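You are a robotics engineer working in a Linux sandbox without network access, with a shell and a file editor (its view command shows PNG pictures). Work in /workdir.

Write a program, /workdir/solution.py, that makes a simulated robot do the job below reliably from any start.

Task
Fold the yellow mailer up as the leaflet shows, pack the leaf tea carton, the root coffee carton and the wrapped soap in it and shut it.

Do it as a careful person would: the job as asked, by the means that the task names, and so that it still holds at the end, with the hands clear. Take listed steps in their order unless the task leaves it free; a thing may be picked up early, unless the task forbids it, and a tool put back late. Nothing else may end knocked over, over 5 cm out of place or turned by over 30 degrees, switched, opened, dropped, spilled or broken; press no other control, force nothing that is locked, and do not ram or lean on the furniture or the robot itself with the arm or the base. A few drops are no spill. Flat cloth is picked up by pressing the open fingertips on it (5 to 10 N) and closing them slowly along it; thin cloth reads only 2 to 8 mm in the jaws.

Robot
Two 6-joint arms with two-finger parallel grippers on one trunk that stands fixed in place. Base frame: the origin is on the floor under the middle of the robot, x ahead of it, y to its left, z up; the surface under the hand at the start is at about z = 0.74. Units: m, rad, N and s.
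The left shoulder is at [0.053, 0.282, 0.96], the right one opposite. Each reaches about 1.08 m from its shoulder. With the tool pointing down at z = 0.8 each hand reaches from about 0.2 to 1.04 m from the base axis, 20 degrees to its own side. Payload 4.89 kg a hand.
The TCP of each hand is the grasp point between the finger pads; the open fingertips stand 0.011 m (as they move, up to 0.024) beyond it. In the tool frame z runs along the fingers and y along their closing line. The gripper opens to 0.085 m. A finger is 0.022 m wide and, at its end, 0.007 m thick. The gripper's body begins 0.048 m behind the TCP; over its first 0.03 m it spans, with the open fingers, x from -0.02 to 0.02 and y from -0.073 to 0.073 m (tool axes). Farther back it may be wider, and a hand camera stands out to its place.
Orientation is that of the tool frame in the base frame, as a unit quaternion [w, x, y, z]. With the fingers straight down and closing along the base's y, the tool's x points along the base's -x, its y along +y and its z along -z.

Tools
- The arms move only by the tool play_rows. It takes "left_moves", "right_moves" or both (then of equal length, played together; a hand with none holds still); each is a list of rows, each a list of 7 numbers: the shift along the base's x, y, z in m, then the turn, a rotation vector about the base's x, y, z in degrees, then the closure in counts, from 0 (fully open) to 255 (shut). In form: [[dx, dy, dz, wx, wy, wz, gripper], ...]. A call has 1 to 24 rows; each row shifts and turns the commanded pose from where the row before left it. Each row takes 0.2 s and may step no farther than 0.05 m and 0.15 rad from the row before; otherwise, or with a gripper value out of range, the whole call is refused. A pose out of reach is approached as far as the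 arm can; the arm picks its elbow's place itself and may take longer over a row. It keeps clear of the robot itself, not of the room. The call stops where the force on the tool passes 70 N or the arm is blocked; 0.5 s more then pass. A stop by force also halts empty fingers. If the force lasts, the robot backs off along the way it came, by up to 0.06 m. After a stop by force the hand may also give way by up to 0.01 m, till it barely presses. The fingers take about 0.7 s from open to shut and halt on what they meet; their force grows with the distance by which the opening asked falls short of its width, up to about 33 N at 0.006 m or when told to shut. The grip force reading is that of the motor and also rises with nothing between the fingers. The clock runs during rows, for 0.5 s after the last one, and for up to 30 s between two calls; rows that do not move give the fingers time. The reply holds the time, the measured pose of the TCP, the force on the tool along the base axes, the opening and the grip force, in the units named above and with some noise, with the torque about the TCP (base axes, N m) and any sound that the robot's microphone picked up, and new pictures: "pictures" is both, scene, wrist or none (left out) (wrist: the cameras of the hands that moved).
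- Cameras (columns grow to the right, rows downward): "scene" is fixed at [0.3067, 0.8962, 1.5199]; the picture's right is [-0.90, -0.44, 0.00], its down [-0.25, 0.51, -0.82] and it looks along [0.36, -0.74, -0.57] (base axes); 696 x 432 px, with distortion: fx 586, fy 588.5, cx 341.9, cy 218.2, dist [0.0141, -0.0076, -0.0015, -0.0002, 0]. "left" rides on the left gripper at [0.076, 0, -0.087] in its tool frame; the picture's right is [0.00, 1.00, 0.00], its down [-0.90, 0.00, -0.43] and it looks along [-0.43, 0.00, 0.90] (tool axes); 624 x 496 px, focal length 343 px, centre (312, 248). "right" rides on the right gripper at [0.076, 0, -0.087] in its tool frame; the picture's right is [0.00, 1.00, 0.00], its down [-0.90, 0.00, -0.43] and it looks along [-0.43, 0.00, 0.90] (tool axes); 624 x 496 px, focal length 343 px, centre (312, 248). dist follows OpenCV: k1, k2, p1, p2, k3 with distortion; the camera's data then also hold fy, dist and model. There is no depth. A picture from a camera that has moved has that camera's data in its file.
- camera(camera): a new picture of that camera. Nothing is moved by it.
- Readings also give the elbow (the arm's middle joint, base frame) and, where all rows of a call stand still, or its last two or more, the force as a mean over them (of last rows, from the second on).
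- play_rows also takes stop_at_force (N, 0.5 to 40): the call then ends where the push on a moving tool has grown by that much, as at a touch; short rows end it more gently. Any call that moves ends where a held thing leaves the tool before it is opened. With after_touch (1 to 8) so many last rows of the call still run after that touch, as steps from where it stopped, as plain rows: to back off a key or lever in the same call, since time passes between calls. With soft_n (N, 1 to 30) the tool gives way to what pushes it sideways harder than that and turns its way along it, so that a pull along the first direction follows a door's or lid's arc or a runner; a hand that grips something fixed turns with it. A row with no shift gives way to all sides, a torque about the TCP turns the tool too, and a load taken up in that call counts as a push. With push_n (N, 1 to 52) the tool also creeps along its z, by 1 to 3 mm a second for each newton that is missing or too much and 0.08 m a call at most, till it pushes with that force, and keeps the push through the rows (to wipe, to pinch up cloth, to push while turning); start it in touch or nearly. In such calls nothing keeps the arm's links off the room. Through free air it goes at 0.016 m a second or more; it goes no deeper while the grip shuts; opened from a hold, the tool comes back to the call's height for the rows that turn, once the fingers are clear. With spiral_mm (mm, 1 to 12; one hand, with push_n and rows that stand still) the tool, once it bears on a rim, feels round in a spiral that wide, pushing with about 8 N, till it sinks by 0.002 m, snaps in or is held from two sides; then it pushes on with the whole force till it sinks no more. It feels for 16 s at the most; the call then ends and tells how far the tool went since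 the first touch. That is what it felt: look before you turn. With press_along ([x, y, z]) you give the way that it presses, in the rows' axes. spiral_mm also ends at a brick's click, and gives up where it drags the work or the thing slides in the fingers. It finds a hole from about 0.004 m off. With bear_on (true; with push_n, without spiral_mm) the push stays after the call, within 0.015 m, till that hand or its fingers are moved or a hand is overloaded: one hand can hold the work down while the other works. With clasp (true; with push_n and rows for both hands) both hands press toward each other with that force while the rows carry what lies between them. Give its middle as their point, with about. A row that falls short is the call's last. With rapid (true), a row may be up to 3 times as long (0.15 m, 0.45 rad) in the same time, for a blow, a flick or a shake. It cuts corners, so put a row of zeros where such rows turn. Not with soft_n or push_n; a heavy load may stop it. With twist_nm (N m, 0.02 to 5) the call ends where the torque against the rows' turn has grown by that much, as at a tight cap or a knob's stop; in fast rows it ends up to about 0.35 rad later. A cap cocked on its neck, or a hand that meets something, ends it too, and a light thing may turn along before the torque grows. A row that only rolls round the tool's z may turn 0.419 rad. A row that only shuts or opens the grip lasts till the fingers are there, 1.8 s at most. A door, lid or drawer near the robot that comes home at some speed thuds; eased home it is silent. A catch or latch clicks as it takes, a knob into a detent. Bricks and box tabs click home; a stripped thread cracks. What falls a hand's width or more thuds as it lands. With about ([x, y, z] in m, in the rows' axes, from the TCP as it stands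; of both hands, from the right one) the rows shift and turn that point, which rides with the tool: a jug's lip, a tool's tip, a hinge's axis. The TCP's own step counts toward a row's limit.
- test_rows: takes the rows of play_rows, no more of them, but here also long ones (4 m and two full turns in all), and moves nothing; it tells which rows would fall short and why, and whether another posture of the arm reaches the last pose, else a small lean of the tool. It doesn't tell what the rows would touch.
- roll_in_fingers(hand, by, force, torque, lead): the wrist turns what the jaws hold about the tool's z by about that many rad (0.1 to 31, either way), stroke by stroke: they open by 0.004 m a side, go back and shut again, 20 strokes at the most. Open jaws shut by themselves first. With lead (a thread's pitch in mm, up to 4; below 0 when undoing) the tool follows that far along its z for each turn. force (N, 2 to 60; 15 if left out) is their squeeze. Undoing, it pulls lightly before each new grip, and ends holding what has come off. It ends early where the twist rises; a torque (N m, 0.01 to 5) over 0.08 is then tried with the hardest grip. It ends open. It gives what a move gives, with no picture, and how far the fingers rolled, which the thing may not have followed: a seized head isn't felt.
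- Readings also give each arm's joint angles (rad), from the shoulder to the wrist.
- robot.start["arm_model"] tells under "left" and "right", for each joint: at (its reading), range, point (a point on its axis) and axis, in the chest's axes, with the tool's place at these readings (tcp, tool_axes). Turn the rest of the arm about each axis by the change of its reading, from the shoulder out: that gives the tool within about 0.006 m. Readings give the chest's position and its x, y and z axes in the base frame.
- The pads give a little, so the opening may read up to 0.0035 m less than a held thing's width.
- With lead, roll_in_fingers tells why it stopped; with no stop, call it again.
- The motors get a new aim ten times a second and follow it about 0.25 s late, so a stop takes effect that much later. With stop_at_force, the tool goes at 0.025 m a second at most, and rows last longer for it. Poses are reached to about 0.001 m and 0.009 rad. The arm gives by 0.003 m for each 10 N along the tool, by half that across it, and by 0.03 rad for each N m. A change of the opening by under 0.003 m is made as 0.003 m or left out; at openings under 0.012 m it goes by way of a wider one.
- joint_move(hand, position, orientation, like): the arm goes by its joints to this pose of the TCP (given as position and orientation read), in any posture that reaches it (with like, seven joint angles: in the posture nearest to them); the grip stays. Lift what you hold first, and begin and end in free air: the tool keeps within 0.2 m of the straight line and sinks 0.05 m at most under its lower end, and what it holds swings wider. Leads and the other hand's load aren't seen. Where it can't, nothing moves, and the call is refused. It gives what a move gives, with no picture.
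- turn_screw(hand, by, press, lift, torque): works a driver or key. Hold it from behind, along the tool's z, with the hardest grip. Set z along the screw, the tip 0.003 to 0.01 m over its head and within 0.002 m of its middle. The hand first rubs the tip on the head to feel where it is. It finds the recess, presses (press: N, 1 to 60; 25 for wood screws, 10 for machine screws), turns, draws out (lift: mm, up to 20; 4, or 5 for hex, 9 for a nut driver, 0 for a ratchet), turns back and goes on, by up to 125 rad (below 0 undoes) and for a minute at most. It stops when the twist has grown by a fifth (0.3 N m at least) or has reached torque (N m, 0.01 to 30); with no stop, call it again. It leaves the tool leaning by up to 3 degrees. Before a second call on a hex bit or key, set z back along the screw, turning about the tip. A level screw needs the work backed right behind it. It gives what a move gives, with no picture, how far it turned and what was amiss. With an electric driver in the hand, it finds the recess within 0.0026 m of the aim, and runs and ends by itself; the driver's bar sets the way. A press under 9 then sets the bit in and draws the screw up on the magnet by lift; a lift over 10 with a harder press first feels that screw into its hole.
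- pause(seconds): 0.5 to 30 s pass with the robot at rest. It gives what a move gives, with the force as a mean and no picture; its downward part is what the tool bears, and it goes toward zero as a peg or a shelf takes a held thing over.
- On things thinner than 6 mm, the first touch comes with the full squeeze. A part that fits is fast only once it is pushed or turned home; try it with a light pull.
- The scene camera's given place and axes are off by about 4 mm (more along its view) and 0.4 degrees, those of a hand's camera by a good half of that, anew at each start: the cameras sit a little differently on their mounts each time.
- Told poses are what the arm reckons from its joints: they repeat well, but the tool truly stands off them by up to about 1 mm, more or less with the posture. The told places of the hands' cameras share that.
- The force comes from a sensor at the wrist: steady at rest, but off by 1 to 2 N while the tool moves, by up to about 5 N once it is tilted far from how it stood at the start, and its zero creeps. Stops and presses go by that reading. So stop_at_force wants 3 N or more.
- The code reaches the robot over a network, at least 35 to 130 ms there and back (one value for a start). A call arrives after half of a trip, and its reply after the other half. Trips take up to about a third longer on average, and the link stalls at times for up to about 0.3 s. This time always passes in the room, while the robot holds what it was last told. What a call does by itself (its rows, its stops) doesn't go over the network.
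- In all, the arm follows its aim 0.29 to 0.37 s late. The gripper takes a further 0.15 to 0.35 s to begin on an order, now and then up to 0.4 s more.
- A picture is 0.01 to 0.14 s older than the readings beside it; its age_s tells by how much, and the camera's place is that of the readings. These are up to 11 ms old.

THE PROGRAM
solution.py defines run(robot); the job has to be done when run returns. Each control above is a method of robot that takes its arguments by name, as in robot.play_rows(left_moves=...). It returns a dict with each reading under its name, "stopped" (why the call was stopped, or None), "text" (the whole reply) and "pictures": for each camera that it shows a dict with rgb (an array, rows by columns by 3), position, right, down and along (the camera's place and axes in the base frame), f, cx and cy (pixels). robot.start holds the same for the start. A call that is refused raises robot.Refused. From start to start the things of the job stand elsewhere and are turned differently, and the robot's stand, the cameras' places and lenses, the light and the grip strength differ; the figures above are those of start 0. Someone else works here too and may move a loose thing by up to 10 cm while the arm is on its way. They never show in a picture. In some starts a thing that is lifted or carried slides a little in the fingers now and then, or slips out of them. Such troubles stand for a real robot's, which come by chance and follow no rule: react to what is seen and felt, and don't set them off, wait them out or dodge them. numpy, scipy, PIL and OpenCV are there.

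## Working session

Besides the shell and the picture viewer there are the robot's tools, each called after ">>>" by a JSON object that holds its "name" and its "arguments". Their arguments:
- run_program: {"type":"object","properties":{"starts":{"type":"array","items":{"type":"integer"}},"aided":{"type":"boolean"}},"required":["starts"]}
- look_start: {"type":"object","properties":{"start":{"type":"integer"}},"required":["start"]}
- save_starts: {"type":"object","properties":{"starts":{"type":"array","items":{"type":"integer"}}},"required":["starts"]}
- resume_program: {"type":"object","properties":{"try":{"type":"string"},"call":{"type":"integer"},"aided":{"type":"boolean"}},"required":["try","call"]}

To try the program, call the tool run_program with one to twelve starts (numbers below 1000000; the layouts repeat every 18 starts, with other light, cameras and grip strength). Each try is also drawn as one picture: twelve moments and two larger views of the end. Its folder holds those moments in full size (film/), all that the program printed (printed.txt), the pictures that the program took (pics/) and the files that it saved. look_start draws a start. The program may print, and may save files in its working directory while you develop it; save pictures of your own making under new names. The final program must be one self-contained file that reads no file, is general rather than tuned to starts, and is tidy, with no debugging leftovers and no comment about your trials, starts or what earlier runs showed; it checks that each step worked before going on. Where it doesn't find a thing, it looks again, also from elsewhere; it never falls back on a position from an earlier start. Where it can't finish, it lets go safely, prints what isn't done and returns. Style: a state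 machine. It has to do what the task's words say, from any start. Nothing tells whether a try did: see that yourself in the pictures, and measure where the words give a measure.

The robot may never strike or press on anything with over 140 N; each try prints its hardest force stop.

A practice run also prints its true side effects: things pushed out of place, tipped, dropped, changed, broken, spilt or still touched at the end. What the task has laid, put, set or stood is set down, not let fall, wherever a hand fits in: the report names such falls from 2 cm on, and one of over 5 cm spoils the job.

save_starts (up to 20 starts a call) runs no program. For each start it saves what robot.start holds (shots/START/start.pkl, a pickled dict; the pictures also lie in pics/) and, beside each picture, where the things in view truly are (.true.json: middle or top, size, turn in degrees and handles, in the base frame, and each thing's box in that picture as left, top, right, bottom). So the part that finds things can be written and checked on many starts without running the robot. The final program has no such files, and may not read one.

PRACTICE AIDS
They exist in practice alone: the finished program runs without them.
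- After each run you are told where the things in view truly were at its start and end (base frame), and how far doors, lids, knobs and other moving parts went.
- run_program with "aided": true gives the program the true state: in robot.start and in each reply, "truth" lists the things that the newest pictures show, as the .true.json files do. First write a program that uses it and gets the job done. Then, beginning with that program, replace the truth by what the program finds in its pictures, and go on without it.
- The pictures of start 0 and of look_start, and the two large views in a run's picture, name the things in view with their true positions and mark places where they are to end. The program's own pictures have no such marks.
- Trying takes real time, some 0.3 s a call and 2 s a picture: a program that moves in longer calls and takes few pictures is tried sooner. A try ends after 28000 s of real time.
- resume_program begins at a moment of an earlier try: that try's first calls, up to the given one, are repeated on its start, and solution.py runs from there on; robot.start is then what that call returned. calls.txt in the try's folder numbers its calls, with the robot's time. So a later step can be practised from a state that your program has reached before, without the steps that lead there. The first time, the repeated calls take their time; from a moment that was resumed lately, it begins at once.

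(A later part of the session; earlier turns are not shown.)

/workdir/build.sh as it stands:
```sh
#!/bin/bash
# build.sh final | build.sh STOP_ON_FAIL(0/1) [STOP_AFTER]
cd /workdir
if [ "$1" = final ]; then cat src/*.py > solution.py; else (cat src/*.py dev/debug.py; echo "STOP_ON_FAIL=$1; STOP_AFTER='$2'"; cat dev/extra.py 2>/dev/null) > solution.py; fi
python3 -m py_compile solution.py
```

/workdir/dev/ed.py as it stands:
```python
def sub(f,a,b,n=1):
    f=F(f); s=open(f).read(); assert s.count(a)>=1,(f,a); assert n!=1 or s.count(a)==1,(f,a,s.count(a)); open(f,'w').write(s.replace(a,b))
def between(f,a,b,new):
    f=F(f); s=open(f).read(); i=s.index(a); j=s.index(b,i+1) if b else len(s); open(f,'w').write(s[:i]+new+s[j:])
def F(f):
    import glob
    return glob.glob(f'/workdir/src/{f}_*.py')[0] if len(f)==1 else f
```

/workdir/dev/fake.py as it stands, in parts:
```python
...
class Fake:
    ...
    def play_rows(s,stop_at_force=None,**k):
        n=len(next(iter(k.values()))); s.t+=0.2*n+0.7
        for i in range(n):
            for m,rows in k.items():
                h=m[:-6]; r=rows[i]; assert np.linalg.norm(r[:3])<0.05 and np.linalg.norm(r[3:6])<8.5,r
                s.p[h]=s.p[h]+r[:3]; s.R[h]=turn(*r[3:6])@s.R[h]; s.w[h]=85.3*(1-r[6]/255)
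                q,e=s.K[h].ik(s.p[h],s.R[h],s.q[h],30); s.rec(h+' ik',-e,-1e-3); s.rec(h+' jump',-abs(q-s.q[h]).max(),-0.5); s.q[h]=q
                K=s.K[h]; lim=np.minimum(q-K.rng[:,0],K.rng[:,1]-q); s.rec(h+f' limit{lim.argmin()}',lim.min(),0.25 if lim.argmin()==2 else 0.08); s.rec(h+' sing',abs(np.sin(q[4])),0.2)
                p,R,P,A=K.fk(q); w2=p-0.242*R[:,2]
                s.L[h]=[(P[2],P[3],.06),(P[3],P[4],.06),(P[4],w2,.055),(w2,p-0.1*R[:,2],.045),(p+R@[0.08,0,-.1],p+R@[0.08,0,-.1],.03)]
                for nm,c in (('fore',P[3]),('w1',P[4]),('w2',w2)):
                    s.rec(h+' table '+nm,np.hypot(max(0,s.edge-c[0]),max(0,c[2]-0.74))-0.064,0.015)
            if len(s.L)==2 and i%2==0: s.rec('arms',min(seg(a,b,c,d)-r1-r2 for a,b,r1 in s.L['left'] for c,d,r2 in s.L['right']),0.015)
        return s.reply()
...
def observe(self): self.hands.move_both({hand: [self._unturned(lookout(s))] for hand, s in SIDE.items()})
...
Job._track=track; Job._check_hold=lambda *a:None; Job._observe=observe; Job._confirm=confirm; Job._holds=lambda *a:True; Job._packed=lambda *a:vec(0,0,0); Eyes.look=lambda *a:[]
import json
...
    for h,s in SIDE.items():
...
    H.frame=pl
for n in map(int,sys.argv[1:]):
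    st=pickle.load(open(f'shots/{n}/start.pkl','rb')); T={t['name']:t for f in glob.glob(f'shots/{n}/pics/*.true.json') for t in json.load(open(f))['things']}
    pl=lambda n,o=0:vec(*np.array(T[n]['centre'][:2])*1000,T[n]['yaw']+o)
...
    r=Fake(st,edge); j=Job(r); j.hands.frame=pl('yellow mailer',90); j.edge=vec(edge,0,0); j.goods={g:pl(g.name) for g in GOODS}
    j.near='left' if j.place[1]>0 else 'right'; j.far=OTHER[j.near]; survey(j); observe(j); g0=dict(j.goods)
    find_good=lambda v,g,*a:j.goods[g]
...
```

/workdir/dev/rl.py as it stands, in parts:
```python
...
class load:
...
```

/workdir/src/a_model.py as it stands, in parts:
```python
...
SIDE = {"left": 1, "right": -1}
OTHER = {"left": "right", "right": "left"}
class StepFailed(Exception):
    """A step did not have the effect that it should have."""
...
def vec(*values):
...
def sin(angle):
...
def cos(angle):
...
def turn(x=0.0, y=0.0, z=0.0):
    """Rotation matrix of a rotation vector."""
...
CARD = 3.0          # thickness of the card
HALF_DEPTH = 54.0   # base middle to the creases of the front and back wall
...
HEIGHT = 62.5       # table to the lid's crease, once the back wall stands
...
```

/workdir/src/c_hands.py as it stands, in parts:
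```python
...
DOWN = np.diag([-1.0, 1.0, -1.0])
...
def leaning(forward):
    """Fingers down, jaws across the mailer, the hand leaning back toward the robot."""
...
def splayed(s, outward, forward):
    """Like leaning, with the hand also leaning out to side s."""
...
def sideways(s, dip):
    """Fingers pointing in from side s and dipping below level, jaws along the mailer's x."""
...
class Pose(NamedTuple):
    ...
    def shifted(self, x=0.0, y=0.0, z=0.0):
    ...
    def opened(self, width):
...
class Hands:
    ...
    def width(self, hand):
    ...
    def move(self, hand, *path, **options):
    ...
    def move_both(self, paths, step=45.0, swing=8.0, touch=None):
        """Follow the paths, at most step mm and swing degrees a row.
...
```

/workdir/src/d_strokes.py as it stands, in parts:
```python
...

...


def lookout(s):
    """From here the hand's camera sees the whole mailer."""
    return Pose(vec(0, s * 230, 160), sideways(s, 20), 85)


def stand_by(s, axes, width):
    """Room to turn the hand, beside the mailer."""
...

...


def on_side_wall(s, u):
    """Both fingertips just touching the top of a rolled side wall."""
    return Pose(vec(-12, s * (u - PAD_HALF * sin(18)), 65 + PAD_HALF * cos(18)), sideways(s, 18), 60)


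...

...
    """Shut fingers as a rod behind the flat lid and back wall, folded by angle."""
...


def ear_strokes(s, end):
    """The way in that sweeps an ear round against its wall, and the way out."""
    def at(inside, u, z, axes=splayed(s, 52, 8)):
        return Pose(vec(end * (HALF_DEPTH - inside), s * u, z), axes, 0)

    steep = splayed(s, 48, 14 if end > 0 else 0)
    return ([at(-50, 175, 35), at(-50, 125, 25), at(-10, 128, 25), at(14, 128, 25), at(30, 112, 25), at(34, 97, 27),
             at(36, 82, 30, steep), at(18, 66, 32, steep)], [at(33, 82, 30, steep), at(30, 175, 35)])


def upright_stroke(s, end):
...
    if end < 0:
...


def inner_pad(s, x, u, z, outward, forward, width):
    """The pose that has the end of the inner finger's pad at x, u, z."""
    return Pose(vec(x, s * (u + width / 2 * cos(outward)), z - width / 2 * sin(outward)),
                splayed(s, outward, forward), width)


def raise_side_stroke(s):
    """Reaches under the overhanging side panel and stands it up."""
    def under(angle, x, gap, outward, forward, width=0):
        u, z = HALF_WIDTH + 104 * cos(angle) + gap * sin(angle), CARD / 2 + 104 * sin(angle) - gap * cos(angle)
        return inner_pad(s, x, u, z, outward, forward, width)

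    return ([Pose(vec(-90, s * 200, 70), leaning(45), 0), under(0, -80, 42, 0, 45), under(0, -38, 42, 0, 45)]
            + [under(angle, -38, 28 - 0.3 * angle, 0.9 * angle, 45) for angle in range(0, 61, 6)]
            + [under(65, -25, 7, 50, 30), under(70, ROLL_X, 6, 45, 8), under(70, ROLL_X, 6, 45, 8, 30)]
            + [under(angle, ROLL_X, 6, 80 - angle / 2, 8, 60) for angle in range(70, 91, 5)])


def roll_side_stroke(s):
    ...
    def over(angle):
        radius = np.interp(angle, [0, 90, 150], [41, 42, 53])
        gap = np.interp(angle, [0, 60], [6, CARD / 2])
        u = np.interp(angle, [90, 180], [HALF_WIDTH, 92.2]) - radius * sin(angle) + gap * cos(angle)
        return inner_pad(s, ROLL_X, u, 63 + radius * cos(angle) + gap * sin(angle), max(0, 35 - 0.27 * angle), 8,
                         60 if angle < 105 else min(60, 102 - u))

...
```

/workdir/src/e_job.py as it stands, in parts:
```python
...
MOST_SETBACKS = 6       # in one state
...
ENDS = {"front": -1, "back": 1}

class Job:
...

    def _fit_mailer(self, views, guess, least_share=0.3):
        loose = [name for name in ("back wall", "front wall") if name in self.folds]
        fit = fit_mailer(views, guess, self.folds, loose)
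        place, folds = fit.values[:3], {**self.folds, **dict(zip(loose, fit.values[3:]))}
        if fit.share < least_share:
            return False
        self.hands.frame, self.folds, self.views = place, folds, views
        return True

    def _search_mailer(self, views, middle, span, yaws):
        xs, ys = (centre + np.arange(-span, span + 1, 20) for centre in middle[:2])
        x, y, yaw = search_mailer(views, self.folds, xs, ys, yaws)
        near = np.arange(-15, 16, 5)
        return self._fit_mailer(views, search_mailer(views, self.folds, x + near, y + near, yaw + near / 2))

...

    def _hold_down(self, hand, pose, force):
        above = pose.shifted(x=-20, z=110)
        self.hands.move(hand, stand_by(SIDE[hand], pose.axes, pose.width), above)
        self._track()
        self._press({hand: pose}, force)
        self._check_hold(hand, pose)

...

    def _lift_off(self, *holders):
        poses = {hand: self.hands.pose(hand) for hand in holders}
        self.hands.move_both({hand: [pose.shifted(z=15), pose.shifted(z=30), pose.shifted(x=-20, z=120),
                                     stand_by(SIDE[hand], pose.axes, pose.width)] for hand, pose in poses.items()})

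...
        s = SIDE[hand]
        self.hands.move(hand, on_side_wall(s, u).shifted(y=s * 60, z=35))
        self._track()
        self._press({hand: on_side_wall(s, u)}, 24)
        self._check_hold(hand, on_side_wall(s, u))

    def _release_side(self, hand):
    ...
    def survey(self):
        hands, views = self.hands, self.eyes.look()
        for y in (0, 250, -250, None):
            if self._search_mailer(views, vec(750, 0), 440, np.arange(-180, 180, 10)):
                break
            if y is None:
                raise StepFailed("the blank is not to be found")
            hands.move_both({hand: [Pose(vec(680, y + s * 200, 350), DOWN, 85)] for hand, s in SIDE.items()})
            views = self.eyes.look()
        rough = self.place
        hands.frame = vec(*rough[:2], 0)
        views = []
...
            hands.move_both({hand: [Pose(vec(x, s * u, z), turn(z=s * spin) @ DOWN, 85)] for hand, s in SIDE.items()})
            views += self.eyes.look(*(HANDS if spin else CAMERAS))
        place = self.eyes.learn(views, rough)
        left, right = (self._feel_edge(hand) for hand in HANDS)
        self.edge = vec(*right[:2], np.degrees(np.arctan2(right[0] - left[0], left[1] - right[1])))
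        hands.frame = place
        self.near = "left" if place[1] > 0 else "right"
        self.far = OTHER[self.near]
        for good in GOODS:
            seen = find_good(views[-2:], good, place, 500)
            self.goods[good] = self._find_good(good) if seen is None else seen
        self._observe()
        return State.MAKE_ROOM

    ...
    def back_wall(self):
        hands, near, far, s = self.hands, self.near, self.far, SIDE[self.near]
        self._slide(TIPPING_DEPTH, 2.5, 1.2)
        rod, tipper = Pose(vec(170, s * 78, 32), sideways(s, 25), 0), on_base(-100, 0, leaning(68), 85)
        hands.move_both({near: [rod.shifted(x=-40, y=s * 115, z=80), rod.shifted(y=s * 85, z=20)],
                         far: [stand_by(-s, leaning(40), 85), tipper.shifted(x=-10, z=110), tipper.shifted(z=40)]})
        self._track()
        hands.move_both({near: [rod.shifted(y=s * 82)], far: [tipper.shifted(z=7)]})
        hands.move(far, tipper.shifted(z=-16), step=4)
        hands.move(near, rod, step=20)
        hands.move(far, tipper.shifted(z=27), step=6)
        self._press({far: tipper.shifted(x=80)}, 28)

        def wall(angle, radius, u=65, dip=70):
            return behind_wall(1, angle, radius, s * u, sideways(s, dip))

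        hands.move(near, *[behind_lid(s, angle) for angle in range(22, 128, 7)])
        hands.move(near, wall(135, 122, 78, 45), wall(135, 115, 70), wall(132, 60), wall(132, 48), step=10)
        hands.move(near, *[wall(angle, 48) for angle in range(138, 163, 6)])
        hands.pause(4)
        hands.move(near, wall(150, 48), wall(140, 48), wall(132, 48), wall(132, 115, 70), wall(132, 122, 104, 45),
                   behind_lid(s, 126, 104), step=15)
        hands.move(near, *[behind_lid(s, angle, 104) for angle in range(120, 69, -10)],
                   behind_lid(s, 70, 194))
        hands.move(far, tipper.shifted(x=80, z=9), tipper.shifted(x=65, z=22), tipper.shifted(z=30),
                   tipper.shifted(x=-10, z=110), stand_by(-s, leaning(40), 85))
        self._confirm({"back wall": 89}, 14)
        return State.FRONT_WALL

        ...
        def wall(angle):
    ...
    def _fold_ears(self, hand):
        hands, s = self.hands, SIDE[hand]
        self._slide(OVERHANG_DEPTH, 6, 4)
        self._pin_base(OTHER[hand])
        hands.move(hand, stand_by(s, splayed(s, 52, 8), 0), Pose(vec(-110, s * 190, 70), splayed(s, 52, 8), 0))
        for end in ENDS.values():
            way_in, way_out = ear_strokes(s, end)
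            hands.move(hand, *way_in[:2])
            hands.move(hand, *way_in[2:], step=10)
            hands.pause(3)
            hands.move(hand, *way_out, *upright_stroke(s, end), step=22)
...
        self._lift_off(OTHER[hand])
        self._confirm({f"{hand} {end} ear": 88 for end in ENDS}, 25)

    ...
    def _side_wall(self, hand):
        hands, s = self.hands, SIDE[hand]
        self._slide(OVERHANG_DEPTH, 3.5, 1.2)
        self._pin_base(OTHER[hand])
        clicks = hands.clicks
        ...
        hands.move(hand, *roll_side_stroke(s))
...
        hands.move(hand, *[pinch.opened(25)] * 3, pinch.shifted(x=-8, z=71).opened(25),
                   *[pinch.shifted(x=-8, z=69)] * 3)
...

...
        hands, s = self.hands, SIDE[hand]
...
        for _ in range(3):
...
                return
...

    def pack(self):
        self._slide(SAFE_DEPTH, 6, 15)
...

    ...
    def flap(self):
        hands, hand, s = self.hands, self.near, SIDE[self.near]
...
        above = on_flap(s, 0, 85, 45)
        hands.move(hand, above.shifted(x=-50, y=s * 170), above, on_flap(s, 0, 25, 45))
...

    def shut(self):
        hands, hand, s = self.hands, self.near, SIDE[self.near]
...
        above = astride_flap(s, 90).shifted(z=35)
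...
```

```bash
cd /workdir && d=$(ls -d runs/* | tail -1); cut -c1-200 $d/out.txt
```

```text
start c0 ROW=89 RWT=82 RIW=86 | L[ 7. 36.2 4.8] F[-3. 2. 22.] w0.0 R[ 0.7 -89.  12.1] F[-2. 3. 10.] w21.6
up3 c0 ROW=90 RWT=71 RIW=109 | L[ 7. 36.1 4.8] F[-3. 2. 22.] w0.0 R[ 0.9 -94.9 11.9] F[-2. 5. 10.] w9.4
up6 c0 ROW=90 RWT=71 RIW=109 | L[ 7. 36.1 4.8] F[-3. 2. 23.] w0.0 R[ 0.9 -95.  11.9] F[-0. 6. 3.] w9.4
up9 c0 ROW=90 RWT=71 RIW=109 | L[ 7. 36.  4.9] F[-1. 1. 22.] w0.0 R[ 0.8 -95.1 11.9] F[ 2. 6. -2.] w9.4
z6 c0 ROW=90 RWT=71 RIW=109 | L[ 7. 36.  4.9] F[-0. 1. 22.] w0.0 R[ 0.8 -95.1 11.9] F[0. 6. 5.] w9.4
lean4 c0 ROW=90 RWT=71 RIW=109 | L[ 6.9 35.5 4.9] F[-1. -0. 22.] w0.0 R[ 0.5 -95.1 11.6] F[ 5. 9. -0.] w10.4
lean0 c0 ROW=90 RWT=75 RIW=106 | L[ 6.8 35.3 4.9] F[-1. -0. 22.] w0.0 R[ 0.1 -95.7 11.4] F[1. 2. 0.] w9.7
lean8 c0 ROW=90 RWT=74 RIW=106 | L[ 6.7 34.8 4.9] F[-1. -2. 22.] w0.0 R[ 0.2 -94.9 11.2] F[ 3. 11. -0.] w13.0
lean0 c2 ROW=90 RWT=81 RIW=99 | L[ 6.6 34.4 4.9] F[-1. -3. 22.] w0.0 R[ 0. -96.8 10.8] F[1. 3. 0.] w9.7
```

```bash
cd /workdir && cat > tmp/e.py <<'E'
exec(open('dev/ed.py').read())
between('d','def behind_wing_root','def ear_strokes','''def behind_lid(s, angle, u=78):
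    """Shut fingers as a rod behind the flat lid and back wall, folded by angle."""
    return Pose(vec(HALF_DEPTH + 122 * cos(angle), s * u, 122 * sin(angle)), sideways(s, 25), 0)


''')
between('d','def upright_stroke','def inner_pad','''def upright_stroke(s, end):
    """Brings a wall that has leant out upright again: the front by a push, the back by a pinch across the
    wing's crease, which also lays the wing flat, out of the side wall's way."""
    if end < 0:
        return [Pose(vec(x, s * u, 50), splayed(s, 52, 8), 0)
                for x, u in ((-100, 150), (-100, 75), (-66, 75), (-66, 75), (-90, 75), (-90, 175))]
    astride = Pose(vec(HALF_DEPTH - 1, s * 74, 126), sideways(s, 35), 85)
    beside = astride.shifted(y=s * 100, z=20)
    return [beside, beside, astride, *[astride.opened(width) for width in (50, 20, 0, 0, 0, 0, 0, 0, 0, 50, 50, 50)],
            beside.opened(50)]


''')
sub('d','''def on_side_wall(s, u):''','''def on_front_wall():
    """Both fingertips just touching the top of the front wall."""
    return Pose(vec(-HALF_DEPTH, 0, HEIGHT), leaning(6), 85)


def on_side_wall(s, u):''')
sub('d','return inner_pad(s, 0, u, 63','return inner_pad(s, ROLL_X, u, 63')
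sub('d','under(70, 0, 6, 45, 8), under(70, 0, 6, 45, 8, 30)]','under(70, ROLL_X, 6, 45, 8), under(70, ROLL_X, 6, 45, 8, 30)]')
sub('d','under(angle, 0, 6, 80','under(angle, ROLL_X, 6, 80')
sub('d','''def lookout(s):''','''ROLL_X = -10    # where along a side wall the hand rolls it in


def lookout(s):''')
sub('e','Pose(vec(170, s * 104, 35), sideways(s, 25), 0)','Pose(vec(170, s * 78, 32), sideways(s, 25), 0)')
sub('e','rod.shifted(x=-40, y=s * 90, z=80), rod.shifted(y=s * 60, z=20)]','rod.shifted(x=-40, y=s * 115, z=80), rod.shifted(y=s * 85, z=20)]')
sub('e','rod.shifted(y=s * 56)','rod.shifted(y=s * 82)')
sub('e','tipper.shifted(z=-13), step=4)','tipper.shifted(z=-16), step=4)')
sub('e','*[behind_wing_root(s, angle) for angle in range(25, 131, 7)]','*[behind_lid(s, angle) for angle in range(22, 128, 7)]')
sub('e','wall(135, 122, 104, 45)','wall(135, 122, 78, 45)')
sub('e','behind_wing_root(s, 126)','behind_lid(s, 126, 104)')
sub('e','behind_wing_root(s, angle) for','behind_lid(s, angle, 104) for')
sub('e','behind_wing_root(s, 70).shifted(y=s * 90)','behind_lid(s, 70, 194)')
sub('e','least_share=0.4','least_share=0.3')
sub('e','yaw + near / 2), 0.3)','yaw + near / 2))')
sub('e','''        hands.move(hand, stand_by(s, splayed(s, 52, 8), 0))
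        self._release_base''','''        hands.move(hand, lookout(s))
        self._release_base''')
between('e','''        pinch = Pose(vec(0, s * 95.2, 9)''','''        hands.move(hand, *[pinch.opened(25)] * 3''','''        pinch = Pose(vec(ROLL_X, s * 95.2, 9), leaning(8), 0)
        self._pinch_wall(hand, pinch)
''')
sub('e','''    def pack(self):''','''    def _pinch_wall(self, hand, pinch):
        """Squeeze the inner wall against the outer one. Lifting and rocking ease its tabs across the base."""
        hands, s = self.hands, SIDE[hand]
        eased = pinch.shifted(z=7)
        for _ in range(3):
            hands.move(hand, *[pinch.shifted(y=-s * 7.2).opened(26)] * 2, *[pinch] * 3, eased, step=2)
            if hands.width(hand) > 4 * CARD:
                hands.move(hand, eased._replace(axes=splayed(s, 8, 8)), eased, swing=2)
            if hands.width(hand) < 4 * CARD:
                return
        raise StepFailed(f"the {hand} inner wall is wedged")

    def pack(self):''')
sub('e','''        self._hold_side(OTHER[hand])
''','''        self._hold_base(OTHER[hand], on_front_wall(), 28)
''')
sub('e','''        self._release_side(OTHER[hand])
''','''        self._release_base(OTHER[hand])
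''')
sub('e','def _hold_side(self, hand, u=95):','def _hold_side(self, hand, u):')
sub('e','self._hold_side(self.far)\n','self._hold_side(self.far, 90)\n')
sub('e','self._hold_side(self.far, 97)','self._hold_side(self.far, 96)')
sub('e','_hold_base','_hold_down',0); sub('e','_release_base','_lift_off',0)
# fake: survey poses
sub('dev/fake.py',"observe(j); g0","""survey(j); observe(j); g0""")
sub('dev/fake.py',"import json\n","""import json
def survey(j):
    pl=j.place; H=j.hands; H.frame=vec(*pl[:2],0)
    for x,u,z,spin in SURVEY_POSES: H.move_both({hand: [Pose(vec(x, s * u, z), turn(z=s * spin) @ DOWN, 85)] for hand, s in SIDE.items()})
    for h,s in SIDE.items():
        st=Pose(vec(-215,s*265,-8),DOWN,0); H.move(h,st.shifted(z=120),st,st.shifted(z=150))
    H.frame=pl
""")
sub('dev/fake.py',"edge=648 if T.get('crank knob',{'centre':[0]})['centre'][0]>0.75 else 598","edge=648 if n%18 in(1,2,6,8,10,11,14,17) else 598")
sub('e','for x, u, z, spin in ((20, 170, 300, -90), (20, 170, 110, -90), (-20, 230, 330, 0)):','for x, u, z, spin in SURVEY_POSES:')
sub('e','''ENDS = {''','''SURVEY_POSES = ((20, 170, 300, -90), (20, 170, 110, -90), (-20, 230, 330, 0))   # x, u, z, spin
ENDS = {''')
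E
python3 tmp/e.py && echo "MOST_SETBACKS=3" > dev/extra.py && ./build.sh 0 && nproc && (seq 0 17 | xargs -P 6 -n 1 python3 dev/fake.py > tmp/fake.txt 2>&1; cut -c1-170 tmp/fake.txt | sed 's/<module>:[0-9]*\///' | head -70); grep -A2 "out of reach" runs/035_start24/log.txt | head -3 | cut -c1-300; python3 -c "
import pickle;st=pickle.load(open('shots/24/start.pkl','rb'));print([j['range'] for j in st['arm_model']['right']['joints']] if 'joints' in st['arm_model']['right'] else st['arm_model']['right'])"
```

```text
2
4 543;      ('left limit2', 'side_walls:1126/_once:1015/_side_wall:1134') 0.209
0 548; 3 545; 1 544; 5 552; 2 568; 8 543; 6 548;      ('right limit2', '') 0.0
     ('right ik', '') -0.155
7 562; 9 546;      ('left limit2', 'side_walls:1126/_once:1015/_side_wall:1134') 0.208
10 545; 11 580; 12 546; 14 551; 16 548; 13 561; 15 547; 17 543; 
6s #4   mv survey:1019 L[ 19.5 170.1 300.1] F[ 0.  -0.1  0.1] w85.3 R[   8.7 -176.8  297.1] F[-0.3 -0.3  0.3] w85.3 !!right hand out of reach, approached as far as the arm can: row 12 (row 12: joint 3 at its end (1 is at the sho
6s #4 FAILED SURVEY the arm could not finish its move (out of reach)
8s #5   mv let_go:1207 L[ 19.4 170.1 372.1] F[-0.2 -0.3 -0.1] w85.3
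{'at': [0.34435, 0.34889, 0.0, 1.56573, 1.9162, 1.56975, 0.34575], 'range': [[-2.96706, 2.96706], [-1.65806, 1.95477], [0.0, 0.0], [0.03491, 2.86234], [-1.15192, 4.76475], [-2.96706, 2.96706], [-3.05433, 3.05433]], 'point': [[0.06, -0.42, 0.0], [0.0134, -0.2901, 0.0], [0.0134, -0.2901, 0.0], [0.1944, -0.3644, 0.3994], [0.5418, -0.2398, 0.2672], [0.4989, -0.1202, 0.2672], [0.5932, -0.0863, 0.1674]], 'axis': [[0.0, 0.0, 1.0], [-0.3376, 0.9413, 0.0], [0.0, 0.0, 0.0], [-0.3376, 0.9413, 0.0], [0.3376, -0.9413, 0.0], [-0.9413, -0.3376, -0.0015], [0.0011, 0.0016, -1.0]], 'slides': [False, False, False, False, False, False, False], 'tcp': [0.5933, -0.0861, 0.0253], 'tool_axes': [[-1.0, 0.0014, -0.0011], [0.0014, 1.0, 0.0016], [0.0011, 0.0016, -1.0]]}
```

```bash
cd /workdir && python3 - <<'E'
exec(open('dev/ed.py').read())
sub('e','((20, 170, 300, -90), (20, 170, 110, -90), (-20, 230, 330, 0))','((-15, 185, 270, -90), (20, 170, 110, -90), (-20, 230, 330, 0))')
E
sed -i 's/0.25 if lim.argmin()==2/0.33 if lim.argmin()==2/' dev/fake.py; for n in 6 2 4 11; do python3 dev/fake.py $n | cut -c1-150; done; echo "MOST_SETBACKS=2" > dev/extra.py; ./build.sh 0
```

```text
6 547;      ('left limit2', 'side_walls:1126/_once:1015/_side_wall:1134') 0.296
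2 568; 
4 543;      ('left limit2', 'side_walls:1126/_once:1015/_side_wall:1134') 0.209
11 580;      ('right limit2', 'pack:1165/_once:1015/_pack_good:990/_pick:909') 0.27
```

```bash
cd /workdir && python3 - <<'E'
import pickle,numpy as np,glob,json
P=np.array([pickle.load(open(f'shots/{n}/start.pkl','rb'))['chest position'] for n in range(36)]); print(P.min(0),P.max(0))
def c(n): 
    T={t['name']:t for f in glob.glob(f'shots/{n}/pics/*.true.json') for t in json.load(open(f))['things']}; return np.array(T['yellow mailer']['centre'][:2]+[T['yellow mailer']['yaw']])
print(np.abs([c(n)-c(n+18) for n in range(18)]).max(0))
E
sed -i "s/s.rec(h+' sing'/(lim[2]<0.3 and '-v' in sys.argv and print(h,(s.p[h]*1000).round(),s.R[h][:,2].round(2),lim[2].round(2))); s.rec(h+' sing'/; s/for n in map(int,sys.argv\[1:\])/for n in [int(a) for a in sys.argv[1:] if a!='-v']/" dev/fake.py; python3 dev/fake.py 4 -v | cut -c1-120
```

```text
[-2.000e-04 -2.000e-04  9.597e-01] [1.000e-04 2.000e-04 9.602e-01]
[0.    0.001 0.   ]
left [541. 333. 867.] [ 0.68  0.   -0.74] 0.28
left [528. 328. 847.] [ 0.69  0.   -0.72] 0.24
left [515. 323. 827.] [ 0.71  0.   -0.71] 0.21
left [518. 324. 799.] [ 0.71  0.   -0.71] 0.23
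left [520. 324. 772.] [ 0.71  0.   -0.71] 0.26
left [523. 325. 744.] [ 0.71  0.   -0.71] 0.3
4 543;      ('left limit2', 'side_walls:1126/_once:1015/_side_wall:1134') 0.209
```

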